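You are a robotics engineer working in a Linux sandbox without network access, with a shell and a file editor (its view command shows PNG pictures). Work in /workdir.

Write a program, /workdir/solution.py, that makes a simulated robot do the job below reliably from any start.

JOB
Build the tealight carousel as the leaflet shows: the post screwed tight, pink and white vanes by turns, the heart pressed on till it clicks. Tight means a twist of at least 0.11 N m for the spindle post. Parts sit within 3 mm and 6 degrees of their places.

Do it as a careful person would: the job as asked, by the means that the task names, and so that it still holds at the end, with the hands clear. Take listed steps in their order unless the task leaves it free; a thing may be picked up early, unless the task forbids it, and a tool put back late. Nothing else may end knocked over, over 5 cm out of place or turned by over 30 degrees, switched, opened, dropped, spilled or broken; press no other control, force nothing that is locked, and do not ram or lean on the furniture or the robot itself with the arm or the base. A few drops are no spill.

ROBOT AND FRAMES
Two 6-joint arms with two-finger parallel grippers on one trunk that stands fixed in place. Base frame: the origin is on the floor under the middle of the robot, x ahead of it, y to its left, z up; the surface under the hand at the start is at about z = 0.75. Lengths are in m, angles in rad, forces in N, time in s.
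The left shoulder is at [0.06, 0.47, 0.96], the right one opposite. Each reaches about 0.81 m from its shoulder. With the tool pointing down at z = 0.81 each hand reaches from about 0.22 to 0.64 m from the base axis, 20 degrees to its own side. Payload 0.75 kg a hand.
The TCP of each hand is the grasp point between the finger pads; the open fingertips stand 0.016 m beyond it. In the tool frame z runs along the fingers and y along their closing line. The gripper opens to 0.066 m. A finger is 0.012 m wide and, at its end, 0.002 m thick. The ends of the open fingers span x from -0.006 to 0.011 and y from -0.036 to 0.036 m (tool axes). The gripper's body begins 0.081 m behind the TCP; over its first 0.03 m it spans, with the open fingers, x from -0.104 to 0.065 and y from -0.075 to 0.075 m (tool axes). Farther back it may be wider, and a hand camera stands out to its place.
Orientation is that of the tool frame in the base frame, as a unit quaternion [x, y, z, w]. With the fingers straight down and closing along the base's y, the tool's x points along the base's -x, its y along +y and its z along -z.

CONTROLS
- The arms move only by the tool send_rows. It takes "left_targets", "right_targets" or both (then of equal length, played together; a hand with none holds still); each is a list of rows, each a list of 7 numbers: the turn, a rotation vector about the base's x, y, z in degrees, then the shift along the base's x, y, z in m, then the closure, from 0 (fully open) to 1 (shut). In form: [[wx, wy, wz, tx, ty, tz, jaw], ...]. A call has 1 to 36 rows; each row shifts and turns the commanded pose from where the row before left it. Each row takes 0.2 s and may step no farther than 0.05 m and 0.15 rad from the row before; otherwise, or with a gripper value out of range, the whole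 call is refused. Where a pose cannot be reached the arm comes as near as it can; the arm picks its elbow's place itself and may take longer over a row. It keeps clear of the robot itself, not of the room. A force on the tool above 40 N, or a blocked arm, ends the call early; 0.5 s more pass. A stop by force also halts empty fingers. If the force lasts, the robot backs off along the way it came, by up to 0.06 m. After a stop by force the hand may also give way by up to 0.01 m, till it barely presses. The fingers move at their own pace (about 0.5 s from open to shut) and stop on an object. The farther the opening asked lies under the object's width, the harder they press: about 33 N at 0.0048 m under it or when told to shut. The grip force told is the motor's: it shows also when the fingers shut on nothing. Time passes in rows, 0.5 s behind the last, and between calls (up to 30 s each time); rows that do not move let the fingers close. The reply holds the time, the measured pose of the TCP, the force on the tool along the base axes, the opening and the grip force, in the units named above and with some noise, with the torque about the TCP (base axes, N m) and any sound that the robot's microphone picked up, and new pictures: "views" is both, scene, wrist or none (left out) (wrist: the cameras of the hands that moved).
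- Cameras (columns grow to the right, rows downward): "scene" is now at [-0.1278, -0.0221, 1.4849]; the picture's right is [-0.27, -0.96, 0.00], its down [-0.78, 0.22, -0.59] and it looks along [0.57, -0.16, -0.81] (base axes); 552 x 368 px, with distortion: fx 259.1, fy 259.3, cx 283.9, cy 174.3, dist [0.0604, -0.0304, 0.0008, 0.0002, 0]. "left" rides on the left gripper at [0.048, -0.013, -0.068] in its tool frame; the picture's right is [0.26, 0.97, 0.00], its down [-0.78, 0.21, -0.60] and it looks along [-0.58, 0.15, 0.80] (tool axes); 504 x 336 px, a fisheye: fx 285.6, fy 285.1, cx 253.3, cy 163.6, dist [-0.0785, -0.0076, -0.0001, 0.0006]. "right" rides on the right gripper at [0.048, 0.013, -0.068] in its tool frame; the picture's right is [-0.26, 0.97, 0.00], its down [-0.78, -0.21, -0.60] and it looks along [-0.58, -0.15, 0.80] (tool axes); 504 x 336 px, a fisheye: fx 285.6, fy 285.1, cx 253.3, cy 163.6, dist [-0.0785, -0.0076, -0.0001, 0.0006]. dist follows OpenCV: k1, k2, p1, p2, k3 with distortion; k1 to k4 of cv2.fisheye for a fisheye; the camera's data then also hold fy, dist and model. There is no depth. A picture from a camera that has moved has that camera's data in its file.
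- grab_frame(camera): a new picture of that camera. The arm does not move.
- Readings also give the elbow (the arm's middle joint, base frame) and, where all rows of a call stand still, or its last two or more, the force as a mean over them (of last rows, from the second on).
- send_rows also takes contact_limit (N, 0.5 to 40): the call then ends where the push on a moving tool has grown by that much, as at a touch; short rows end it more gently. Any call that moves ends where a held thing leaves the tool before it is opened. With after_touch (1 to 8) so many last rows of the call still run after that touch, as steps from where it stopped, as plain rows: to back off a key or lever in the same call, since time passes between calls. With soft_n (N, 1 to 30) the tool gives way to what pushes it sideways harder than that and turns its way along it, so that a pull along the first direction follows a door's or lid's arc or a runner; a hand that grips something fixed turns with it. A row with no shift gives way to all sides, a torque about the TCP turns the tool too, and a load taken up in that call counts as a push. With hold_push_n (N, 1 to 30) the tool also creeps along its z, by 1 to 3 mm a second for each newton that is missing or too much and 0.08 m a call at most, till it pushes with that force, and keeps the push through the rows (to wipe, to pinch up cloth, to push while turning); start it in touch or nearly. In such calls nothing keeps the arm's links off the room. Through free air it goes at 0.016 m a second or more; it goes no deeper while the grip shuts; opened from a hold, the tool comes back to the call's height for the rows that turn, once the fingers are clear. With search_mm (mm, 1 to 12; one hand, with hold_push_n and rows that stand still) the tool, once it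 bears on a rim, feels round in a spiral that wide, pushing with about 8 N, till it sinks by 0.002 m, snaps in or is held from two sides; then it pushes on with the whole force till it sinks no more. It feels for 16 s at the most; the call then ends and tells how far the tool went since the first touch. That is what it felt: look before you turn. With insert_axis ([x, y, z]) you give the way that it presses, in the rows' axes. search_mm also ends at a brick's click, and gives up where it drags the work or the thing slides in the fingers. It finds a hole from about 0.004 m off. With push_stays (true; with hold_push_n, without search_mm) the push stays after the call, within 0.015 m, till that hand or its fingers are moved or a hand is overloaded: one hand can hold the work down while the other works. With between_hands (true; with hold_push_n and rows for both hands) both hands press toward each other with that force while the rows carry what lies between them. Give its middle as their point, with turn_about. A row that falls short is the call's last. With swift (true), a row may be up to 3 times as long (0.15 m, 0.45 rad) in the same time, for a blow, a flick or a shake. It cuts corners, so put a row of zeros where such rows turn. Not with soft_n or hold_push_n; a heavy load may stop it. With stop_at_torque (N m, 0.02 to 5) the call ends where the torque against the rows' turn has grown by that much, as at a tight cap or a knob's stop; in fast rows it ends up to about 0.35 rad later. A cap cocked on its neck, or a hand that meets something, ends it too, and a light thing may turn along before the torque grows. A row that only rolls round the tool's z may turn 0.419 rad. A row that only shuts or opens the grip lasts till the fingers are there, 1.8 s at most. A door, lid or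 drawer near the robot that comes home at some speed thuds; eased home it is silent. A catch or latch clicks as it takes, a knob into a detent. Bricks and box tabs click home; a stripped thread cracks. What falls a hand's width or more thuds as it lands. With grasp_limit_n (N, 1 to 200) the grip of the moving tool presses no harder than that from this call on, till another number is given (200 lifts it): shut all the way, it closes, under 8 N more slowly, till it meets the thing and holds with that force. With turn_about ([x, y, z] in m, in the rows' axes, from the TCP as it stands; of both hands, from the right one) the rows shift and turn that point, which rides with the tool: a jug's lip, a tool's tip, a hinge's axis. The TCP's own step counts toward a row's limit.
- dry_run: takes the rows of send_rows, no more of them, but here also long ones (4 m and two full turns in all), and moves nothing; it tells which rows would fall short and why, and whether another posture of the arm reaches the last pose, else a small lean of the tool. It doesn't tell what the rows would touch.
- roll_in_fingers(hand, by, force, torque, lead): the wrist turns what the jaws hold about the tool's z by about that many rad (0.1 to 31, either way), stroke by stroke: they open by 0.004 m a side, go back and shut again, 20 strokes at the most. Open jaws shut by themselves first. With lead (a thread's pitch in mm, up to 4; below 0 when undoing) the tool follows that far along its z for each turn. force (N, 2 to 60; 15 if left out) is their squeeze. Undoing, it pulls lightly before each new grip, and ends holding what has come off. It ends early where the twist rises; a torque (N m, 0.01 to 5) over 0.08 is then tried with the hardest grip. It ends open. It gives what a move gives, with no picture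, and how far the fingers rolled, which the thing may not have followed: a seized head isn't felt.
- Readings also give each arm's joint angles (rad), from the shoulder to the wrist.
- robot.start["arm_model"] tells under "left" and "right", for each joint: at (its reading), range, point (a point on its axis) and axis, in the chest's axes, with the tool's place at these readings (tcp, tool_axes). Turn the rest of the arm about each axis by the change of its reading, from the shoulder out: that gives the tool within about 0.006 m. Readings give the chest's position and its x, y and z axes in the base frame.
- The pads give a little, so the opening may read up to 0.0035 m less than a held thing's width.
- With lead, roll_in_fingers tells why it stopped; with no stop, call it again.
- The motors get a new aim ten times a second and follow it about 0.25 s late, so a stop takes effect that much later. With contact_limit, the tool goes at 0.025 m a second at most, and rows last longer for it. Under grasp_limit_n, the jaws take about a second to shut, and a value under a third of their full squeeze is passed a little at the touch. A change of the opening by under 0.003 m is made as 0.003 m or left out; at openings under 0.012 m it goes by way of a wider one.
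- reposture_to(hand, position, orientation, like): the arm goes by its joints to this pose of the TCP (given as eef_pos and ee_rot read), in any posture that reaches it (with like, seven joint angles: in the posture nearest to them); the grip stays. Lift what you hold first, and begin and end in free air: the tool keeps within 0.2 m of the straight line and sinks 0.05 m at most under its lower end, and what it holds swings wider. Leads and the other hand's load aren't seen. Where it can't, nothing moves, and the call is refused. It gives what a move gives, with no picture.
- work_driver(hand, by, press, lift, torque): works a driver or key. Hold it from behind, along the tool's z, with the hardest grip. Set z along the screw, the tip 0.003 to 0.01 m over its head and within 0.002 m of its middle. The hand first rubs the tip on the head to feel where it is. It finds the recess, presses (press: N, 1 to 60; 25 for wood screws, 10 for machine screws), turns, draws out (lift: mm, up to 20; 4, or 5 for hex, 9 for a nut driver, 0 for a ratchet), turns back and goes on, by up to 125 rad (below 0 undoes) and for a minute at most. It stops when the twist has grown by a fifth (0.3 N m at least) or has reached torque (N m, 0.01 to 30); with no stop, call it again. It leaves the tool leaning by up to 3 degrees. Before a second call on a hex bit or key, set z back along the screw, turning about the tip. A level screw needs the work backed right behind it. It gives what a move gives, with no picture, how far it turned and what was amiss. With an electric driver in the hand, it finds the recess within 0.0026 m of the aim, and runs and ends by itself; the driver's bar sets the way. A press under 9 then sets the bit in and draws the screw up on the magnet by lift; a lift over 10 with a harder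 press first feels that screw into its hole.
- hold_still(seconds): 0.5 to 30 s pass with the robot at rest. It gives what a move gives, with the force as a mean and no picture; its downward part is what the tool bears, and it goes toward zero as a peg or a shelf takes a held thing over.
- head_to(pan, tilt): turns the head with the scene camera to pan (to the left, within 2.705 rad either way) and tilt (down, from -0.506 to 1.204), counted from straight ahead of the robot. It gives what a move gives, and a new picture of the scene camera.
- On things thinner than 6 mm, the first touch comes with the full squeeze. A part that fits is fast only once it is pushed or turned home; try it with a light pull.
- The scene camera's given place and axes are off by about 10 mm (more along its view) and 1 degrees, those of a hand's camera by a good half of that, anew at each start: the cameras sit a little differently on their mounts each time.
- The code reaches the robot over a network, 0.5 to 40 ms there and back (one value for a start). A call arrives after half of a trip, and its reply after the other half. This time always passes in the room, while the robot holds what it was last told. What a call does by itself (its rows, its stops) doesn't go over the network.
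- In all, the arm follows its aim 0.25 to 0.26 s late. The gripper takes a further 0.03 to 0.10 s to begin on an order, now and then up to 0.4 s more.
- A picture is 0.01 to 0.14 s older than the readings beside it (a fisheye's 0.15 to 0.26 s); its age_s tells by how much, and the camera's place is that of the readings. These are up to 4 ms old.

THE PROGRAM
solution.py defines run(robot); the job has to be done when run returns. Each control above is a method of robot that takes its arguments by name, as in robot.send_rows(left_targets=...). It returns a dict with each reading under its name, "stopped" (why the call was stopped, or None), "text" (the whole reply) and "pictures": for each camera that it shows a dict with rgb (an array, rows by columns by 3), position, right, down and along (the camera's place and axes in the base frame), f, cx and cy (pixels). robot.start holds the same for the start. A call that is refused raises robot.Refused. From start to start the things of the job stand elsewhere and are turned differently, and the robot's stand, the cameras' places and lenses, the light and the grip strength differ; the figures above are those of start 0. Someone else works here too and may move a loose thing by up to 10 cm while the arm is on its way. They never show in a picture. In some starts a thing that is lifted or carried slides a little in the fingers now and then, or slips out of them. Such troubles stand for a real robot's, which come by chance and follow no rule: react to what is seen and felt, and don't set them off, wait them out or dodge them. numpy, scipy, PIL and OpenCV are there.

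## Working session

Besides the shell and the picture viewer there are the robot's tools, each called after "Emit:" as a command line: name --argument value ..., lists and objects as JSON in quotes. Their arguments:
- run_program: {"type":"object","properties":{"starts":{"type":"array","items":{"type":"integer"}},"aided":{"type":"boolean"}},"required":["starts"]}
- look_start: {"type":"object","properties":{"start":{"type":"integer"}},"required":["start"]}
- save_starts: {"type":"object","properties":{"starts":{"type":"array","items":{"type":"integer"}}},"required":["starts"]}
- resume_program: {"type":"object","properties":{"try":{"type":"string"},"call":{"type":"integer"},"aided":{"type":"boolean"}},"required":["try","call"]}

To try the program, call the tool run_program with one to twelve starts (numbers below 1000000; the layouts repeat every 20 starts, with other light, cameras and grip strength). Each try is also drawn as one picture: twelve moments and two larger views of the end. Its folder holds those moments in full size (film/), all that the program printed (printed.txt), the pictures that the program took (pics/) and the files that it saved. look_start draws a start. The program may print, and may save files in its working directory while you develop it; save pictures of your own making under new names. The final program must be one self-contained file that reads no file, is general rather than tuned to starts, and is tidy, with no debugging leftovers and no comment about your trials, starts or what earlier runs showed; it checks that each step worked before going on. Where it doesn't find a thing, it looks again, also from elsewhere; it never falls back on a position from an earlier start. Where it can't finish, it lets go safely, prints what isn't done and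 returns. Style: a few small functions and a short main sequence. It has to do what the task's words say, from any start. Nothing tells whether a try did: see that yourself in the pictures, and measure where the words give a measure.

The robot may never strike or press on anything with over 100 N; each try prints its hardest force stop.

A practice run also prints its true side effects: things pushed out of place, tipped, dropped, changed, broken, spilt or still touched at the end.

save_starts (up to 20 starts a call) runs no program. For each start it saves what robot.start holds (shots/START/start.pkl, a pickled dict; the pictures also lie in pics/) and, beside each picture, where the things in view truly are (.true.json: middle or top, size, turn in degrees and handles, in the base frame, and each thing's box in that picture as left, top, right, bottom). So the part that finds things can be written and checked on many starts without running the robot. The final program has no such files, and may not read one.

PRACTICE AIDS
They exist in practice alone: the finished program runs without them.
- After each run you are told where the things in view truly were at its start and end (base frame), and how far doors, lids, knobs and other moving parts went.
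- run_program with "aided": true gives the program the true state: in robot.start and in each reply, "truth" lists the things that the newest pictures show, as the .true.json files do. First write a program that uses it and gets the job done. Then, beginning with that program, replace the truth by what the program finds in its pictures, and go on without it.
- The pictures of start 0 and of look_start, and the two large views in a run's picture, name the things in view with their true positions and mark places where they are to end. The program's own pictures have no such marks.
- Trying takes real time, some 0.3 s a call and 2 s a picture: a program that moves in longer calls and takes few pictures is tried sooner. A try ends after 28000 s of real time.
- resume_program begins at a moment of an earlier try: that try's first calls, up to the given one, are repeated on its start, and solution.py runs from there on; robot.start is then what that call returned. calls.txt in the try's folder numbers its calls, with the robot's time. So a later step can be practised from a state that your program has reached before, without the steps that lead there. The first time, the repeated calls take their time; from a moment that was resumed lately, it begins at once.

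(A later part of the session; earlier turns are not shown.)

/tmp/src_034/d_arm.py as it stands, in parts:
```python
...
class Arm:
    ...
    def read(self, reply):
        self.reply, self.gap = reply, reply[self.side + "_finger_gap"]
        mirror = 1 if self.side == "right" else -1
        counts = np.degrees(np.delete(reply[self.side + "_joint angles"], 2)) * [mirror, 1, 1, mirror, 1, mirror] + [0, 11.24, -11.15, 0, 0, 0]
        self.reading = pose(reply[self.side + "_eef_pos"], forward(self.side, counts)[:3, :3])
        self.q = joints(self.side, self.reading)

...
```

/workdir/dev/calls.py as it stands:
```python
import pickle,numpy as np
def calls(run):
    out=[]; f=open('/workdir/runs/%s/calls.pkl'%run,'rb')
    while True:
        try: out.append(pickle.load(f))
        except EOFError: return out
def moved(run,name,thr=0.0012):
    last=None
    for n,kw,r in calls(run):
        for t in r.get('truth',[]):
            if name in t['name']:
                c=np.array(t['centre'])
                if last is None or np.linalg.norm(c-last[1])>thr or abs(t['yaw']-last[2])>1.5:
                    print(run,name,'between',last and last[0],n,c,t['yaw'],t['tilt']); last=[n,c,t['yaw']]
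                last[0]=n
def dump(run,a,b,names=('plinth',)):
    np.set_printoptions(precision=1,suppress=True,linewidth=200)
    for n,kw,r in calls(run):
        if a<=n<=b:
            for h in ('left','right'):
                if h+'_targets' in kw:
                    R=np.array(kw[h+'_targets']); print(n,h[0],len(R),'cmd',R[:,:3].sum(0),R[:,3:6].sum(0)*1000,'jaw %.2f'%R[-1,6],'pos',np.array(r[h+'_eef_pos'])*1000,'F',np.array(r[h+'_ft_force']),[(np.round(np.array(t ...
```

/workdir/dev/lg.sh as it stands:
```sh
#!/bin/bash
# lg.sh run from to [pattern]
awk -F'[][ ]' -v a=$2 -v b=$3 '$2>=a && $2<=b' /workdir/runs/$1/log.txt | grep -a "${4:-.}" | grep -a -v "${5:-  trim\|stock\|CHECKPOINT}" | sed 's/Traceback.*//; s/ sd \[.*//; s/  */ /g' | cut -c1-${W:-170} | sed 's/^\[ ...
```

```bash
cd /workdir && for r in 48 49 50 51 52 53; do echo == $r; grep -a "DONE tealight" runs/034_start$r/log.txt | sed 's/ \+/ /g' | cut -c1-60; done; cat dev/t43.py; ls runs/034_start49 | head -50
```

```text
== 48
[69 135s 143r] DONE tealight [-38.64 -38.47 16. ] [([0.411, 
[95 184s 191r] DONE tealight [-38.26 38.78 15.94] [([0.411, 
[121 233s 236r] DONE tealight [ 37.12 -38.91 15.59] [([0.411
[210 412s 407r] DONE tealight [38.56 38.26 16.7 ] [([0.579, 
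== 49
[69 156s 175r] DONE tealight [38.04 38.59 15.87] [([0.368, 0
[166 369s 378r] DONE tealight [-38.25 38.31 15.85] [([0.452,
[375 810s 849r] DONE tealight [ 37.97 -37.6 16.34] [([0.452,
[400 858s 891r] DONE tealight [-38.87 -38.1 16.67] [([0.452,
== 50
[74 147s 150r] DONE tealight [-38.81 38.51 16.11] [([0.349, 
[119 223s 217r] DONE tealight [-37.97 -38.02 16.48] [([0.349
[144 273s 263r] DONE tealight [38.19 38.7 15.94] [([0.528, 0
[172 324s 314r] DONE tealight [ 37.98 -38.5 16.42] [([0.528,
== 51
[71 137s 148r] DONE tealight [-39.83 -38.62 17.23] [([0.287,
[96 181s 191r] DONE tealight [-38.52 38.08 16.34] [([0.287, 
[128 241s 242r] DONE tealight [ 38.09 -37.68 16.22] [([0.528
[233 440s 445r] DONE tealight [38.38 37.9 16.07] [([0.528, -
== 52
[69 133s 138r] DONE tealight [-37.77 -38.87 15.81] [([0.336,
[99 184s 186r] DONE tealight [-38.74 38.82 16.54] [([0.452, 
[329 628s 623r] DONE tealight [ 37.45 -38.51 15.43] [([0.452
[360 686s 689r] DONE tealight [37.68 38.05 16.26] [([0.452, 
== 53
[68 139s 142r] DONE tealight [-38.1 37.35 16.44] [([0.34, 0.
[101 197s 201r] DONE tealight [-38.28 -38.34 16.01] [([0.34,
[133 255s 252r] DONE tealight [ 38.87 -39.67 15.41] [([0.578
[193 363s 356r] DONE tealight [37.86 38.45 16.12] [([0.578, 
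exec(open('/workdir/dev/lib.py').read()); exec(open('/workdir/dev/calls.py').read())
class A(Arm):
    def __init__(s,h): s.side=h
def apply(c,R,sign=1):
    for r in (R if sign>0 else R[::-1]): c=nudged(c,sign*np.r_[r[3:6],np.radians(r[:3])])
    return c
for s in range(48,54):
    C=calls('034_start%d'%s)
    for i,(n,kw,r) in enumerate(C):
        if 'hold_push_n' in kw or r.get('stopped'):
            h='left' if 'left_targets' in kw else 'right'; a=A(h); a.read(r); e=a.efforts()*SOFTNESS; q=a.q; rd=a.reading
            # next two long free moves
            rows=[];est=[]
            for m,k2,r2 in C[i+1:i+40]:
                if h+'_targets' not in k2: continue
                if 'hold_push_n' in k2 or r2.get('stopped'): break
                R=k2[h+'_targets']; rows+=R
                if 12<len(R)<36 and np.abs(np.array(R)[:,:3]).sum()>15:
                    b=A(h); b.read(r2); est.append(joints(h,apply(forward(h,b.q-sag(b.q)),rows,-1)))
                    if len(est)==3: break
            if est:
                c=np.mean(est,0); sl=c+sag(q)-q; d=difference(forward(h,c),rd)
                print(s,n,h[0],'stop' if r['stopped'] else 'none',len(est),'slack',sl.round(1),'eff',e.round(1),'cmd-read',(d[:3]*1000).round(0),'pitchsum %.1f sag %.1f'%((c-q)[[1,2,4]].sum(),sag(q)[[1,2,4]].sum()))
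calls.pkl
calls.txt
ck_1001.pkl
ck_1010.pkl
ck_1018.pkl
ck_1044.pkl
ck_1054.pkl
ck_1083.pkl
ck_1120.pkl
ck_1131.pkl
ck_137.pkl
ck_166.pkl
ck_203.pkl
ck_243.pkl
ck_270.pkl
ck_348.pkl
ck_375.pkl
ck_400.pkl
ck_41.pkl
ck_425.pkl
ck_432.pkl
ck_573.pkl
ck_600.pkl
ck_623.pkl
ck_635.pkl
ck_659.pkl
ck_683.pkl
ck_689.pkl
ck_69.pkl
ck_699.pkl
ck_726.pkl
ck_732.pkl
ck_758.pkl
ck_767.pkl
ck_777.pkl
ck_801.pkl
ck_816.pkl
ck_842.pkl
ck_850.pkl
ck_877.pkl
ck_892.pkl
ck_917.pkl
ck_927.pkl
ck_93.pkl
ck_935.pkl
ck_965.pkl
ck_976.pkl
film
film.png
fits
```

```bash
cd /workdir && W=200 dev/lg.sh 034_start49 41 275 "" "stock\|CHECKPOINT" | grep -av "STEP" | head -120
```

```text
41 fit 001 plinth sup 0.81 n 11212 [ 0.01 -0.01 0.04] [ 0. -0. -0.]
41 plan tealight left True 65 gap 0.049 roll 0 [-152.51 -71.51 0.35] 1 [38.2 38.15 16.08] 0
45 fit 002 tealight sup 1.00 n 50 [0.74 0.29 0.4 ] [-1.4 -1.8 -0.2]
48 fit 003 tealight sup 1.00 n 50 [-1.42 0.38 0.72] [-0.8 -1.7 -0.1]
48 fit 004 tealight sup 0.99 n 100 [ 0.69 -0.93 -1.38] [-0.4 0.8 -0.4]
50 trim [ 0.03 -2.2 0.35] [-3.8 5. -0.9]
51 trim [-1.69 0.83 -0.62] [-1.5 0.5 0.7]
52 trim [ 0.86 0.87 -0.09] [-0.4 -1.2 -0.1]
53 trim [ 0.64 2.13 -0.04] [-0.7 0.1 -1.2]
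54 trim [-0.22 0.27 0.17] [ 1.9 -3. -0.8]
55 gripped tealight left 0.0367 0.038 14.1 [ 0.06 -1.71 0.24 -2.68 2.96 2.73]
57 fit 005 tealight sup 1.00 n 66 [-0.33 0.25 1.47] [-0.2 -0.4 0. ]
61 fit 006 plinth sup 0.79 n 1337 [-0.48 0.17 0.3 ] [-0. -0. -0.]
61 fit 007 tealight sup 0.78 n 100 [ 0.13 -0.04 -0.66] [-0.2 0.4 -0. ]
61 miss [ 1.88 0.04 4.26 -0.24 0.14 0.05]
61 trim [-1.88 -0.04 -4.26] [ 2.8 -0.8 -0.9]
62 trim [1.14 0.77 0.57] [ 4.6 -2.8 -0.8]
63 trim [0.73 0.02 0.37] [-0.1 0. 0.4]
64 trim [ 0.67 -0.01 0.27] [ 3. -1.8 -0.8]
65 trim [0.41 0.14 0.26] [-2.8 1.4 -0.9]
66 fit 008 plinth sup 0.81 n 1306 [-0.03 0.14 0.17] [-0. -0. 0.]
66 fit 009 tealight sup 0.70 n 96 [ 0.31 0.18 -0.29] [ 0.2 -0.9 0. ]
66 miss [-0.04 -0.13 -0.63 -0.03 -0.77 -0.13]
66 trim [0.04 0.13 0.63] [-1. 1.5 -0.7]
69 fit 010 plinth sup 0.80 n 1353 [0.27 0.26 0.06] [ 0. -0. -0.]
69 fit 011 tealight sup 0.66 n 132 [-0.09 0.54 -8.01] [-0.2 0.3 0.1]
69 miss [-0.14 0.41 -0.13 -0.22 -0.45 0. ]
69 DONE tealight [38.04 38.59 15.87] [([0.368, 0.193, 0.77], -169.0, 0), ([0.35, 0.13, 0.77], -90.0, 0), ([0.528, 0.123, 0.786], 92.0, 0), ([0.317, -0.067, 0.77], -89.0, 0)] [([0.49, 0.085
69 plan tealight left True 64 gap 0.049 roll 0 [-122.06 108.58 0.13] 0 [-38.41 38.77 16.52] 0
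73 fit 012 tealight sup 1.00 n 50 [-0.34 -3.07 2.18] [0.6 0.9 0. ]
76 fit 013 tealight sup 1.00 n 50 [-0.6 2.38 0.51] [-1.5 -0.9 0. ]
76 fit 014 tealight sup 0.84 n 100 [ 0.68 -0.2 -1.98] [ 2.2 -0.2 -0. ]
78 trim [-1.48 -1.78 -0.04] [ 0.3 0.8 -0.4]
79 trim [-0.67 -0.99 -0.13] [ 0.5 1.9 -1.2]
80 trim [-1.03 -0.84 0.49] [ 2.5 -0.2 -1.7]
81 trim [1.04 0.32 0.4 ] [-0.9 0.7 -1.7]
82 gripped tealight left 0.0367 0.038 13.7 [-0.05 -1.22 -0. 1.96 0.45 1.5 ]
84 fit 015 tealight sup 0.98 n 66 [-0.55 0.34 1.2 ] [-0.8 -0.7 -0. ]
88 fit 016 plinth sup 0.80 n 1326 [ 0.08 -0.45 0.09] [-0. -0. -0.2]
88 fit 017 tealight sup 0.59 n 97 [-0.21 0.12 -0.64] [-0.1 0.1 0. ]
88 miss [-0.66 1.12 2.53 0.28 0.45 0.02]
88 trim [ 0.66 -1.12 -2.53] [-2.1 2.4 -1.7]
89 trim [-1.88 1.17 -1.32] [ 2.1 -1.9 0. ]
90 trim [-0.03 -0.13 0.67] [ 6.7 -5.4 -2.3]
93 fit 018 plinth sup 0.79 n 1425 [-0.07 -0. 0.04] [ 0. -0. 0.2]
93 fit 019 tealight sup 0.66 n 132 [-0.75 1.77 -5.31] [ 7.6 3.1 -0.3]
93 miss [-0.73 1.9 2.52 7.9 3.51 -0.12]
93 NOT SEATED tealight [-38.91 40.08 18.52] [([0.452, 0.123, 0.789], -172.0, 9), ([0.35, 0.13, 0.77], -90.0, 0), ([0.528, 0.123, 0.786], 92.0, 0), ([0.317, -0.067, 0.77], -89.0, 0)] [([0.4
93 TROUBLE the tealight does not sit in its ring 
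137 fit 020 plinth sup 0.79 n 8387 [-0.03 -0.17 -0.01] [ 0. -0. -0.]
137 fit 021 tealight sup 0.62 n 595 [ 0.57 -0.86 0.15] [0.8 0.6 0.3]
137 plan tealight left True 65 gap 0.049 roll 0 [-38.54 39.23 19.3 ] 8 [-38.39 38.19 16.64] 0
141 fit 022 tealight sup 0.62 n 66 [-2.75 -3.45 3.94] [-0.1 -1.4 -0.4]
144 fit 023 tealight sup 0.44 n 66 [0.28 3.26 0.17] [-4.1 1.1 0.3]
144 fit 024 tealight sup 0.42 n 132 [ 0.29 0.38 -4.03] [ 3.8 2.6 -0.1]
146 trim [-0.41 -0.62 1. ] [ 2.1 -0.9 0.1]
147 trim [0.47 0.6 0.35] [ 0.7 -2.2 -0.7]
148 gripped tealight left 0.0367 0.038 12.2 [ 0.82 0.05 -0.73 1.38 0.27 -4.88]
150 fit 025 tealight sup 0.91 n 66 [ 0.77 -1.2 2.03] [-0.9 -0.3 0.1]
154 fit 026 plinth sup 0.82 n 1369 [-0.07 0.05 0.15] [-0. -0. -0.]
154 fit 027 tealight sup 0.70 n 108 [ 0.35 -0.38 -0.79] [-1.2 -0.7 -0. ]
154 miss [ 1.53 -1.11 4.73 -1.09 -0.85 -0.28]
154 trim [-1.53 1.11 -4.73] [ 0. 0.4 -1.5]
155 trim [ 1.47 -0.43 0.69] [-4.7 5.4 -0.9]
156 trim [-0.41 0.75 0.07] [ 2.3 -2. 0.1]
157 trim [-0.74 -0.54 -0.02] [ 3. -3.5 -1.5]
158 trim [-0.39 -0.76 -0.01] [ 2.8 -2.3 -1.7]
159 trim [-0.62 -0.53 -0.22] [ 0.9 -1.9 -0.4]
160 trim [-0.66 -0.27 0.08] [-0.9 -0.1 -0.9]
161 trim [ 0.2 -0.73 0.09] [-0.8 0.4 -1.9]
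162 trim [ 0.07 -0.2 -0.01] [-2.5 1.9 -0.9]
163 fit 028 plinth sup 0.82 n 1314 [0.17 0.06 0.02] [ 0. -0. -0.1]
163 fit 029 tealight sup 0.72 n 108 [ 0.04 -0.27 0.21] [-0.6 -0.4 0. ]
163 miss [ 0.03 -0.29 0.42 -0.52 -0.19 0.18]
163 trim [-0.03 0.29 -0.42] [ 0.5 -0.2 -0.5]
166 fit 030 plinth sup 0.82 n 1465 [-0.3 -0.16 -0.06] [0. 0. 0.1]
166 fit 031 tealight sup 0.45 n 132 [-0.08 0.43 -9.06] [-0.1 0.3 -0.2]
166 miss [-0.06 0.13 -0.15 -0.64 0.13 -0. ]
166 DONE tealight [-38.25 38.31 15.85] [([0.452, 0.123, 0.786], -170.0, 0), ([0.35, 0.13, 0.77], -90.0, 0), ([0.528, 0.123, 0.786], 92.0, 0), ([0.317, -0.067, 0.77], -89.0, 0)] [([0.49, 0.
166 plan tealight left True 58 gap 0.049 roll 0 [-173.7 -151.3 -0.01] 2 [ 37.66 -38.36 16.85] 0
170 fit 032 tealight sup 1.00 n 50 [-2.8 -1.99 2.45] [-2.7 0.3 0.1]
173 fit 033 tealight sup 1.00 n 50 [ 1.99 1.9 -1.74] [-0.2 2.2 -0. ]
173 fit 034 tealight sup 0.98 n 100 [ 1. -0.55 -0.88] [ 0.7 -2.8 -0.1]
175 trim [-0.39 -0.64 -0.02] [-2. 7.7 0.6]
176 trim [ 0.39 -0.81 1.63] [-3.4 6.3 -1.2]
177 trim [-0.32 0.53 -0.39] [-0.3 1.2 -0.8]
178 gripped tealight left 0.037 0.038 12.8 [-0.06 -1.63 0.79 -4.24 5.51 3.24]
180 fit 035 tealight sup 1.00 n 66 [-0.2 -0.16 1.83] [-1.6 -0.3 -0. ]
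184 fit 036 plinth sup 0.76 n 753 [ 0.25 0.81 -0.1 ] [0. 0. 0.1]
184 fit 037 tealight sup 0.74 n 110 [-0.05 0.08 0.19] [0.1 0.6 0. ]
184 miss [-2.01 -5.25 4.22 -0.15 0.61 -0.36]
184 trim [ 2.01 5.25 -4.22] [ 3.6 -4.1 -1.8]
185 trim [1.65 1.46 1.06] [ 5.3 -4.8 -2.7]
186 trim [-0.06 1.78 -1.17] [ 4.8 -3.6 -0.6]
187 trim [ 0.52 -1.37 1.65] [ 6. -5.9 -3.2]
188 trim [-0.09 -1.22 0.83] [ 4. -4. -1.9]
189 trim [-0.26 -1.15 0.54] [-1.8 1.7 -2. ]
190 trim [-1.35 -0.38 -1.3 ] [ 2.8 -0.9 -0.5]
191 trim [-1.07 0.07 -1.11] [ 0.5 -0.3 -0.7]
192 trim [-0.97 0.07 -1.11] [ 0.9 -0.8 -1.1]
193 trim [-0.54 -0.06 -0.6 ] [ 4.4 -3. -0.3]
195 fit 038 plinth sup 0.77 n 758 [-0.37 -0.28 -0.04] [-0. 0. 0.4]
195 fit 039 tealight sup 0.79 n 109 [-0.41 0.24 0.4 ] [-0.1 0.2 0. ]
195 miss [-1.85 0.39 -0.79 0.04 0.11 -0.41]
195 trim [ 1.85 -0.39 0.79] [ 5.4 -4.7 -1.6]
196 trim [ 0.87 1.05 -0.25] [-1.2 1.5 -0.9]
197 trim [0.67 0.03 0.05] [-5.5 5.5 0.3]
198 trim [ 0.12 0.38 -0.26] [-5.1 3.2 0.6]
199 fit 040 plinth sup 0.78 n 796 [0.24 0.1 0.01] [-0. 0. -0.2]
199 fit 041 tealight sup 0.79 n 109 [-0.21 0.14 0.1 ] [-0.1 0.2 -0. ]
199 miss [-0.22 -0.46 0.32 -0.42 -0. -0.5 ]
199 trim [ 0.22 0.46 -0.32] [-2.2 1.5 0.7]
200 trim [-0.19 -0.05 -0.63] [-3.9 2.3 0. ]
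203 fit 042 plinth sup 0.76 n 802 [-0.1 0.22 0. ] [-0. 0. -0.4]
203 fit 043 tealight sup 0.75 n 132 [ 1.27 -0.47 -5.79] [-3.4 -9.2 0.5]
203 miss [ 1.45 -0.42 3.34 -3.72 -9.28 -0.05]
203 NOT SEATED tealight [ 39.64 -38.6 19.33] [([0.452, 0.123, 0.786], -170.0, 0), ([0.35, 0.13, 0.77], -90.0, 0), ([0.528, 0.123, 0.786], 92.0, 0), ([0.528, 0.047, 0.789], -69.0, 9)] [([0.
203 TROUBLE the tealight does not sit in its ring 
243 fit 044 plinth sup 0.75 n 7967 [ 0.3 -0.83 -0.03] [0. 0. 0.3]
243 fit 045 tealight sup 0.70 n 621 [-1.15 1.19 -0.11] [3. 1.4 0.2]
```

```bash
cd /workdir && python -c "
exec(open('dev/calls.py').read())
C=calls('034_start52')
seen={}
for n,kw,r in C[:330]:
    for t in r.get('truth',[]):
        if 'tealight' in t['name'] or 'wax' in t['name']:
            key=t['name']; v=(np.round(t['centre'],3).tolist(),t['tilt'])
            if seen.get(key)!=v: print(n,key,v); seen[key]=v
" | head -70
```

```text
2 pink tealight ([0.336, 0.075, 0.77], 0)
2 pink tealight ([0.319, -0.02, 0.77], 0)
2 pink tealight ([0.294, -0.163, 0.769], 30)
2 pink tealight ([0.361, -0.254, 0.77], 0)
3 pink tealight ([0.336, 0.075, 0.77], 0)
3 pink tealight ([0.319, -0.02, 0.77], 0)
3 pink tealight ([0.294, -0.163, 0.769], 30)
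3 pink tealight ([0.361, -0.254, 0.77], 0)
4 pink tealight ([0.336, 0.075, 0.77], 0)
4 pink tealight ([0.319, -0.02, 0.77], 0)
4 pink tealight ([0.294, -0.163, 0.769], 30)
4 pink tealight ([0.361, -0.254, 0.77], 0)
5 pink tealight ([0.336, 0.075, 0.77], 0)
5 pink tealight ([0.319, -0.02, 0.77], 0)
5 pink tealight ([0.294, -0.163, 0.769], 30)
5 pink tealight ([0.361, -0.254, 0.77], 0)
6 pink tealight ([0.336, 0.075, 0.77], 0)
6 pink tealight ([0.319, -0.02, 0.77], 0)
6 pink tealight ([0.294, -0.163, 0.769], 30)
6 pink tealight ([0.361, -0.254, 0.77], 0)
7 pink tealight ([0.336, 0.075, 0.77], 0)
7 pink tealight ([0.319, -0.02, 0.77], 0)
7 pink tealight ([0.294, -0.163, 0.769], 30)
7 pink tealight ([0.361, -0.254, 0.77], 0)
8 pink tealight ([0.336, 0.075, 0.77], 0)
8 pink tealight ([0.319, -0.02, 0.77], 0)
8 pink tealight ([0.294, -0.163, 0.769], 30)
8 pink tealight ([0.361, -0.254, 0.77], 0)
9 pink tealight ([0.336, 0.075, 0.77], 0)
9 pink tealight ([0.319, -0.02, 0.77], 0)
9 pink tealight ([0.294, -0.163, 0.769], 30)
9 pink tealight ([0.361, -0.254, 0.77], 0)
10 pink tealight ([0.336, 0.075, 0.77], 0)
10 pink tealight ([0.319, -0.02, 0.77], 0)
10 pink tealight ([0.294, -0.163, 0.769], 30)
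10 pink tealight ([0.361, -0.254, 0.77], 0)
11 pink tealight ([0.336, 0.075, 0.77], 0)
11 pink tealight ([0.319, -0.02, 0.77], 0)
11 pink tealight ([0.294, -0.163, 0.769], 30)
11 pink tealight ([0.361, -0.254, 0.77], 0)
12 pink tealight ([0.336, 0.075, 0.77], 0)
12 pink tealight ([0.319, -0.02, 0.77], 0)
12 pink tealight ([0.294, -0.163, 0.769], 30)
12 pink tealight ([0.361, -0.254, 0.77], 0)
13 pink tealight ([0.336, 0.075, 0.77], 0)
13 pink tealight ([0.319, -0.02, 0.77], 0)
13 pink tealight ([0.294, -0.163, 0.769], 30)
13 pink tealight ([0.361, -0.254, 0.77], 0)
14 pink tealight ([0.336, 0.075, 0.77], 0)
14 pink tealight ([0.319, -0.02, 0.77], 0)
14 pink tealight ([0.294, -0.163, 0.769], 30)
14 pink tealight ([0.361, -0.254, 0.77], 0)
15 pink tealight ([0.336, 0.075, 0.77], 0)
15 pink tealight ([0.319, -0.02, 0.77], 0)
15 pink tealight ([0.294, -0.163, 0.769], 30)
15 pink tealight ([0.361, -0.254, 0.77], 0)
16 pink tealight ([0.336, 0.075, 0.77], 0)
16 pink tealight ([0.319, -0.02, 0.77], 0)
16 pink tealight ([0.294, -0.163, 0.769], 30)
16 pink tealight ([0.361, -0.254, 0.77], 0)
17 pink tealight ([0.336, 0.075, 0.77], 0)
17 pink tealight ([0.319, -0.02, 0.77], 0)
17 pink tealight ([0.294, -0.163, 0.769], 30)
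17 pink tealight ([0.361, -0.254, 0.77], 0)
18 pink tealight ([0.336, 0.075, 0.77], 0)
18 pink tealight ([0.319, -0.02, 0.77], 0)
18 pink tealight ([0.294, -0.163, 0.769], 30)
18 pink tealight ([0.361, -0.254, 0.77], 0)
19 pink tealight ([0.336, 0.075, 0.77], 0)
19 pink tealight ([0.319, -0.02, 0.77], 0)Traceback (most recent call last):
  File "<string>", line 9, in <module>
    if seen.get(key)!=v: print(n,key,v); seen[key]=v
                         ~~~~~^^^^^^^^^
BrokenPipeError: [Errno 32] Broken pipe
```

```bash
cd /workdir && W=220 dev/lg.sh 034_start50 515 600 "" "stock\|CHECKPOINT" | head -50; python -c "
exec(open('dev/calls.py').read())
dump('034_start50',530,545,('pink vane',))
" | cut -c1-260; grep -a -l "left the tool" runs/*/log.txt runs/*/printed.txt
```

```text
515 fit 111 hub sup 0.88 n 197 [ 0.27 0.6 -0.34] [-0.4 0.8 1.2]
515 spun to -143.5956 [([0.49, 0.036, 0.887], 156.0, 1)]
523 spun left -46.287 6.3954 56.287 170.1174
525 fit 112 hub sup 0.90 n 193 [-0.37 -0.94 0.09] [ 0.6 -0.4 0.1]
525 spun to 173.1806 [([0.49, 0.035, 0.887], 113.0, 1)]
529 fit 113 pink vane sup 0.97 n 149 [-0.62 -0.58 1.69] [0.7 1.3 0.3]
532 fit 114 pink vane sup 0.91 n 95 [ 0.85 0.41 -0.96] [-0.1 -0.7 -0.4]
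532 fit 115 pink vane sup 0.94 n 244 [-0.17 0.06 -0.04] [-0.1 0.3 0.1]
534 trim [-0.7 0.86 0.21] [ 5.7 3.2 -2.8]
535 trim [ 0.51 0.91 -0.09] [-6. -3.4 0.2]
536 gripped pink vane right 0.0095 0.0096 26.7 [-0.37 -1.28 0.35 -5.26 2.4 1.78]
537 STOPPED stopped in row 6 (right hand): the held thing left the tool; the commanded pose is now the measured one
537 TROUBLE the right arm was stopped in row 6 (right hand): the held thing left the tool; the commanded pose is now the measured one e "/workdir/src/h_skills.py", line 81, in pick | carry.arm.line(shift(z=
578 fit 116 plinth sup 0.70 n 5218 [ 0.23 -0.54 0.12] [ 0. -0. -0.2]
578 fit 117 hub sup 0.82 n 1281 [-0.26 1.03 0.6 ] [-0.8 0.6 0.5]
578 STEP a pink vane in the hub
578 plan pink vane right False 10 gap 0.0206 roll 0 [ -70.16 -170.19 21.77] -1 [-165.54 -321.22 12.84] -38
581 fit 118 pink vane sup 0.94 n 152 [ 0.8 -0.22 -0.26] [-0.7 -0.8 -0.6]
584 fit 119 pink vane sup 0.95 n 149 [-0.83 0.07 -0.27] [0.7 0.8 0.8]
584 fit 120 pink vane sup 0.95 n 300 [0.42 0.05 0.21] [0.1 0.2 0.1]
586 trim [ 1.82 -0.35 0.25] [-2.7 -3. -1.2]
587 trim [-0.74 -0.08 -0.26] [-1.6 -1.9 1.1]
588 trim [ 1.22 -1.27 1.33] [ 1.2 1.3 -1.6]
589 trim [-1.38 0.07 -0.25] [-1. -1.5 -1.6]
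590 trim [-1.16 0.27 -0.35] [ 1.1 1.3 -2.3]
591 gripped pink vane right 0.009 0.0096 25.7 [ 1.04 -0.32 0.37 -0.41 0.32 -2.7 ]
593 fit 121 pink vane sup 0.95 n 61 [-0.51 0.17 -0.02] [ 0.4 -0.2 -0.2]
595 fit 122 pink vane sup 0.82 n 60 [-0.09 0.02 0.16] [0.2 0.1 0.2]
596 trim [-0.82 0.75 -3.12] [ 4.1 3.7 -2.5]
597 trim [ 0.11 -0.7 -0.42] [ 0.1 -1.2 -1.4]
597 laying [-0.12 0.72 1.42 1.5 -0.49 -2.93] [ 0.1 -1.2 -1.4]
530 r 1 cmd [0. 0. 0.] [0. 0. 0.] jaw 0.39 pos [ 409.2 -148.4  844. ] F [-2.8 -2.  -1.2] [([456, -135, 780], 2), ([547, 29, 895], 4), ([468, 88, 896], 3)]
531 r 26 cmd [ -6.4  41.2 129.3] [33.6 -0.3 -0.4] jaw 0.39 pos [ 445.  -148.6  843.1] F [ 3.9  3.3 -0.2] [([456, -135, 780], 2), ([547, 29, 895], 4), ([468, 88, 896], 3)]
532 r 1 cmd [0. 0. 0.] [0. 0. 0.] jaw 0.39 pos [ 445.1 -148.6  843.1] F [ 1.1  1.5 -1.3] [([456, -135, 780], 2), ([547, 29, 895], 4), ([468, 88, 896], 3)]
533 r 1 cmd [0. 0. 0.] [0. 0. 0.] jaw 0.75 pos [ 444.4 -149.3  843.8] F [-3.4 -2.8 -0.1] [([456, -135, 780], 2), ([547, 29, 895], 4), ([468, 88, 896], 3)]
534 r 9 cmd [-0.1 -0.4  0.3] [-15.    8.9 -36.4] jaw 0.75 pos [ 429.5 -141.1  806. ] F [ 5.7  3.2 -2.8] [([456, -135, 780], 2), ([547, 29, 895], 4), ([468, 88, 896], 3)]
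535 r 5 cmd [ 0.1 -0.   0.1] [ -4.6   2.8 -10.9] jaw 0.75 pos [ 423.8 -139.   795.4] F [-6.  -3.4  0.2] [([456, -135, 780], 2), ([547, 29, 895], 4), ([468, 88, 896], 3)]
536 r 1 cmd [0. 0. 0.] [0. 0. 0.] jaw 1.00 pos [ 423.9 -139.4  795.7] F [-7.4 -5.3 -0.1] [([456, -136, 781], 4), ([547, 29, 895], 4), ([468, 88, 896], 3)]
537 r 10 cmd [-0.4 -0.  -0.3] [-0.7 -1.6 50.2] jaw 1.00 pos [ 423.4 -138.   834. ] F [2.8 1.8 0.2] [([456, -135, 780], 2), ([547, 29, 895], 4), ([468, 88, 896], 3)]
538 r 1 cmd [0. 0. 0.] [0. 0. 0.] jaw 1.00 pos [ 423.4 -138.   834. ] F [ 1.6  1.9 -0.2] [([456, -135, 780], 2), ([547, 29, 895], 4), ([468, 88, 896], 3)]
539 r 29 cmd [ -34.9   -9.5 -175.4] [-100.7 -325.3  168. ] jaw 1.00 pos [ 323.9 -459.1 1008.1] F [ 0.5  1.3 -0.4] [([456, -135, 780], 2), ([547, 29, 895], 4), ([468, 88, 896], 3)]
540 l 1 cmd [0. 0. 0.] [0. 0. 0.] jaw 0.00 pos [ 310.8  438.9 1010.8] F [0.1 0.  0.6] [([456, -135, 780], 2), ([547, 29, 895], 4), ([468, 88, 896], 3)]
541 l 13 cmd [-16.2 -22.8 -25.6] [  37.5 -307.5 -118. ] jaw 0.00 pos [345.8 131.5 889.5] F [ 0.3 -0.1 -1.6] [([456, -135, 780], 2), ([547, 29, 895], 4), ([468, 88, 896], 3)]
542 l 1 cmd [0. 0. 0.] [0. 0. 0.] jaw 0.00 pos [345.8 131.5 889.6] F [-0.3 -1.3  0.6] [([456, -135, 780], 2), ([547, 29, 895], 4), ([468, 88, 896], 3)]
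543 l 12 cmd [ 31.7 -31.7 -34.1] [ 29.8 -76.7 -28.7] jaw 0.00 pos [376.4  60.8 854.8] F [-0.7  1.5 -0.6] [([456, -135, 780], 2), ([547, 29, 895], 4), ([468, 88, 896], 3)]
544 l 1 cmd [0. 0. 0.] [0. 0. 0.] jaw 0.00 pos [376.5  60.7 854.9] F [-0.3  2.2  0. ] [([456, -135, 780], 2), ([547, 29, 895], 4), ([468, 88, 896], 3)]
545 l 23 cmd [-76.8  36.  107.4] [ -22.4 -116.5   50.1] jaw 0.00 pos [355.  -59.6 899.2] F [ 2.9 -7.3 -0.1] [([456, -135, 780], 2), ([547, 29, 895], 4), ([468, 88, 896], 3)]
runs/033_start44/log.txt
runs/034_start50/log.txt
runs/033_start44/printed.txt
runs/034_start50/printed.txt
```

```bash
cd /workdir && python - <<'E'
exec(open('dev/calls.py').read())
# look for things that jump while no hand is near them
for s in range(48,54):
    C=calls('034_start%d'%s); prev=None
    last={}
    for n,kw,r in C:
        T=r.get('truth',[])
        if not T or not kw.get('views'): continue
        for t in T:
            c=np.array(t['centre']); key=t['name']
            L=last.setdefault(key,[])
            d=[np.linalg.norm(c-x[0]) for x in L]
            if not d or min(d)>0.004:
                hand=min(np.linalg.norm(np.array(r[h+'_eef_pos'])-c) for h in('left','right'))
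                if n>45 and hand>0.09 and c[2]<0.80: print(s,n,key,c,t['tilt'],'hand %.2f'%hand)
                L.append((c,n))
E
```

```text
51 291 white vane [ 0.412 -0.282  0.773] 94 hand 0.30
52 740 pink vane [0.354 0.139 0.77 ] 75 hand 0.27
53 475 pink tealight [ 0.571 -0.058  0.786] 0 hand 0.17
53 475 pink tealight [ 0.495 -0.056  0.786] 0 hand 0.15
53 475 pink tealight [0.497 0.02  0.786] 0 hand 0.22
53 475 pink tealight [0.572 0.019 0.786] 0 hand 0.24
53 475 white vane [ 0.637 -0.221  0.77 ] 75 hand 0.18
53 475 pink vane [0.406 0.194 0.77 ] 75 hand 0.35
53 475 white vane [ 0.399 -0.227  0.77 ] 75 hand 0.12
53 475 pink vane [ 0.406 -0.334  0.77 ] 75 hand 0.18
53 475 white vane [0.559 0.254 0.77 ] 75 hand 0.38
53 475 heart finial [ 0.567 -0.284  0.767] 95 hand 0.15
53 475 carousel plinth [ 0.534 -0.019  0.775] 0 hand 0.19
53 475 carousel kit board [ 0.513 -0.019  0.764] 0 hand 0.19
```

```bash
cd /workdir && grep -a -B12 -A3 "left the tool" runs/033_start44/log.txt | sed 's/Traceback.*//; s/ \+/ /g' | cut -c1-200 | head -40; python - <<'E'
exec(open('dev/calls.py').read())
C=calls('034_start51'); prev=None
for n,kw,r in C:
    if kw.get('views'):
        v=[(t['centre'],t['yaw'],t['tilt']) for t in r['truth'] if 'white' in t['name'] and t['centre'][1]<-0.15]
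        if v and v!=prev: print(n,v); prev=v
E
W=200 dev/lg.sh 034_start51 235 300 | head -30
```

```text
[1446 3061s 3459r] CHECKPOINT laid
[1446 3061s 3460r] plan white vane right False 54 gap 0.0236 roll -25 [ -45.55 -327.07 12.72] 130 [-158.83 -341.49 13.74] 43
[1449 3069s 3467r] fit 291 white vane sup 0.97 n 187 [-0.29 0.27 0.38] [ 1.8 0.7 -0.4] sd [0.17 0.88 0.72]
[1452 3075s 3473r] fit 292 white vane sup 0.96 n 187 [ 0.41 -0.61 0.18] [-2. -0.1 0.7] sd [0.13 0.19 0.71]
[1452 3075s 3473r] fit 293 white vane sup 0.95 n 374 [-0.15 0.13 -0.75] [ 0.7 -0.5 -0.2] sd [0.08 0.11 0.15]
[1454 3078s 3475r] trim [ 2.09 0.83 -1.57] [-1.8 -1.7 -1.3]
[1455 3080s 3476r] trim [-1.5 -0.28 1.09] [-9.8 -3.8 1.8]
[1456 3081s 3477r] trim [-3.92 -1.21 -3. ] [1. 0. 0.9]
[1457 3082s 3478r] trim [-2.26 -1.27 1.66] [ 8.3 3.5 -2.1]
[1458 3084s 3479r] trim [ 0.58 0.1 -2.07] [ 1.3 0.8 -2.9]
[1459 3085s 3480r] trim [-0.27 0.22 -0.47] [ 6.4 2.3 -0.7]
[1460 3086s 3482r] gripped white vane right 0.0144 0.0126 32.9 [ 0.27 -0.4 0.46 1.89 -0.9 -2.27]
[1461 3090s 3486r] STOPPED stopped in row 10 (right hand): the held thing left the tool; the commanded pose is now the measured one
[1461 3090s 3486r] TROUBLE the right arm was stopped in row 10 (right hand): the held thing left the tool; the commanded pose is now the measured one ^^^^^^^^^^^^^^^ | File "/workdir/src/h_skills.py",
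[1461 3090s 3486r] CHECKPOINT trouble
[1500 3169s 3561r] fit 294 plinth sup 0.77 n 5576 [ 0.04 -0.01 -0.04] [-0. 0. -0.1] sd [0.06 0.06 0.06]
[1500 3169s 3562r] fit 295 hub sup 0.82 n 615 [0.13 0.08 0.13] [ 0.2 -0.5 -0.6] sd [0.11 0.11 0.08]
5 [([0.421, -0.266, 0.778], -26.0, 27)]
215 [([0.421, -0.266, 0.778], -25.0, 27)]
291 [([0.412, -0.282, 0.773], -18.0, 94)]
334 [([0.412, -0.282, 0.773], -17.0, 95)]
372 [([0.412, -0.282, 0.773], -17.0, 96)]
393 [([0.412, -0.282, 0.773], -17.0, 97)]
499 [([0.412, -0.282, 0.773], -16.0, 97)]
504 [([0.412, -0.282, 0.773], -16.0, 98)]
676 [([0.412, -0.282, 0.773], -16.0, 99)]
806 [([0.412, -0.282, 0.773], -16.0, 100)]
820 [([0.412, -0.282, 0.773], -15.0, 100)]
848 [([0.412, -0.281, 0.773], -15.0, 101)]
902 [([0.411, -0.281, 0.824], -15.0, 99)]
237 fit 052 post sup 0.45 n 187 [0.37 1.46 0.58] [ 0.5 -0.2 0.4]
240 fit 053 post sup 0.70 n 192 [-0.72 -0.91 0.77] [-0.6 -0.4 -0.4]
240 fit 054 post sup 0.58 n 377 [ 0.46 -0.08 -0.85] [ 0.2 0.5 -1.3]
247 gripped post left 0.0239 0.0242 24.0 [ 1.59 -0.1 1.66 -9.05 -12.93 -1.49]
249 fit 055 post sup 0.67 n 185 [-0.5 -0.06 0.38] [-0.3 -0.2 0. ]
253 fit 056 plinth sup 0.82 n 619 [ 0.31 0.03 -0.04] [ 0. -0. -0.5]
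253 fit 057 post sup 0.71 n 445 [ 0.56 -0.42 -0.7 ] [0.3 0.5 0. ]
253 miss [ 0.31 -0.25 4.88 0.68 0.42 0.39]
261 lower [ 0.52 -0.14 -0.87] [ 1.6 -1.5 0.8]
262 fit 058 plinth sup 0.81 n 629 [-0.1 0.23 -0.08] [0. 0. 0.2]
262 fit 059 post sup 0.64 n 446 [-0.36 0.35 0.04] [0.2 0.1 0. ]
262 miss [ 0.1 -0.02 0.28 0.01 -0.01 0.19]
263 lower [ 0.3 -0.02 0.18] [-0.8 -0.3 2.5]
266 fit 060 plinth sup 0.83 n 640 [ 0.26 -0.18 -0.03] [ 0. -0. -0.1]
266 fit 061 post sup 0.64 n 472 [-0.28 0. -0.06] [-0.1 -0.1 -0.2]
266 miss [ 0.02 -0.02 0.12 -0.07 -0.06 -0.06]
266 DONE post [ 0.02 -0.02 28.92] [([0.49, -0.015, 0.857], -104.0, 0)] [([0.49, -0.015, 0.775], -90.0, 0)]
266 STEP the post screwed tight
274 fit 062 plinth sup 0.91 n 98 [-0.27 -0.76 0.01] [-0. -0. 0.3]
274 fit 063 post sup 0.56 n 383 [-0.3 -0.04 0.17] [-0.1 0.1 0. ]
276 stroke 7 5.3 [-0.28 -0.06 29.1 ] 0.0244 [([0.49, -0.015, 0.857], -105.0, 0)] [([0.49, -0.015, 0.775], -90.0, 0)]
280 stroke 7 5.7 [-0.28 -0.06 29.1 ] 0.0244 [([0.49, -0.015, 0.856], 135.0, 0)] [([0.49, -0.015, 0.775], -90.0, 0)]
284 stroke 7 5.6 [-0.28 -0.06 29.1 ] 0.0246 [([0.49, -0.015, 0.856], 20.0, 0)] [([0.49, -0.015, 0.775], -90.0, 0)]
288 stroke 7 6.4 [-0.28 -0.06 29.1 ] 0.0246 [([0.49, -0.015, 0.855], -94.0, 0)] [([0.49, -0.015, 0.775], -90.0, 0)]
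293 fit 064 plinth sup 0.90 n 116 [ 0.01 0.32 -0.01] [-0. 0. -0.1]
293 fit 065 post sup 0.56 n 383 [ 0.11 -0.15 -1.65] [-0. 0.1 0. ]
296 stroke 7 6.6 [-0.17 -0.21 27.45] 0.0244 [([0.49, -0.015, 0.855], 150.0, 0)] [([0.49, -0.015, 0.775], -90.0, 0)]
```

```bash
cd /workdir && W=230 dev/lg.sh 034_start51 835 975 | head -60
```

```text
837 spun right -136.5099 93.2282 106.4625 -153.1919
839 fit 195 hub sup 0.94 n 91 [ 0.38 0.78 -0.15] [-0.1 -0.4 -1.8]
839 spun to -149.0433 [([0.491, -0.014, 0.887], 151.0, 1)]
846 spun left -44.1955 0.9108 54.1955 166.7612
848 fit 196 hub sup 0.90 n 101 [ 0.03 -0.65 -0.02] [ 0.9 0.2 -0.8]
848 spun to 168.9849 [([0.491, -0.015, 0.887], 109.0, 1)]
852 fit 197 white vane sup 0.04 n 162 [-1.11 1.11 -0.74] [2.2 2.1 0.2]
852 TROUBLE the white vane is not where it should be ~~~~~^^^^^^ | File "/workdir/src/i_steps.py", line 178, in fit_vane | vane, hole = engage(cell, name, hub, vane_seats(cell, hub.pose[:3, 3]), 13 * MM, partial(pres
890 fit 198 plinth sup 0.73 n 5769 [ 0.66 -0.16 0.16] [-0. 0. 0.4]
890 fit 199 hub sup 0.87 n 758 [-0.91 0.39 0.55] [-0.9 -0. -0.1]
890 STEP a white vane in the hub
890 plan white vane right False 66 gap 0.018 roll 0 [-112.14 -255.86 8.51] 100 [-148.25 -150.92 13.59] 170
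893 fit 200 white vane sup 0.91 n 162 [-0.1 -0.08 -0.24] [ 0.6 -0.1 -0. ]
896 fit 201 white vane sup 0.96 n 186 [-0.11 -0.05 0.08] [-0.9 0.4 0.1]
896 fit 202 white vane sup 0.94 n 351 [ 0.07 -0.02 -0.08] [ 0.8 -0.2 -0. ]
900 gripped white vane right 0.006 0.007 24.4 [-0.61 0.77 -0.28 -3.87 -0.54 -3.17]
902 fit 203 white vane sup 0.96 n 162 [-0.01 -0.15 0.29] [-1.7 -0.3 0.1]
904 fit 204 white vane sup 0.79 n 162 [-0.56 -0.03 -0.15] [0. 1.1 0.6]
907 laying [ 0.41 0.41 1.8 2.92 0.77 -0.57] [ 0.5 -0.2 0.1]
913 fit 205 white vane sup 0.92 n 368 [ 0.06 0.86 -1.53] [-0.6 -1.8 0.5]
913 plan white vane left False 57 gap 0.018 roll 0 [-147.78 -149.65 13.85] 168 [-121.99 285.81 8.04] -100
918 fit 206 white vane sup 0.96 n 182 [0.03 0.67 0.2 ] [ 0.6 1.3 -0.2]
921 fit 207 white vane sup 0.79 n 191 [-0.08 -0.14 -0.42] [-0.4 -0.3 0. ]
921 fit 208 white vane sup 0.87 n 373 [ 0.31 -0.11 -0.05] [-0.2 0.1 -0.4]
927 gripped white vane left 0.006 0.007 23.8 [ 1.53 0.56 1.87 2.69 -7.96 4.96]
929 fit 209 white vane sup 0.70 n 155 [0.12 0.1 1.3 ] [ 0.6 -0.9 -0.2]
929 TROUBLE the left arm finds no free way e 178, in fit_vane | vane, hole = engage(cell, name, hub, vane_seats(cell, hub.pose[:3, 3]), 13 * MM, partial(present, cell, hub, holes)) | ~~~~~~^^^^^^^^^^^^^^^^^^^^^^^^^^^
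932 fit 210 white vane sup 0.43 n 155 [-0.14 -0.01 0.1 ] [ 0.1 0.3 -0. ]
934 fit 211 white vane sup 0.83 n 155 [0.04 0.2 0.09] [ 0.3 -0.1 0.4]
936 laying [ 0.39 -1.02 0.92 -3.18 -7.4 0.12] [ 2.9 -0.7 -0.6]
942 fit 212 white vane sup 0.92 n 357 [ 1.6 0.87 -1.71] [-0.8 26.6 -2.1]
```

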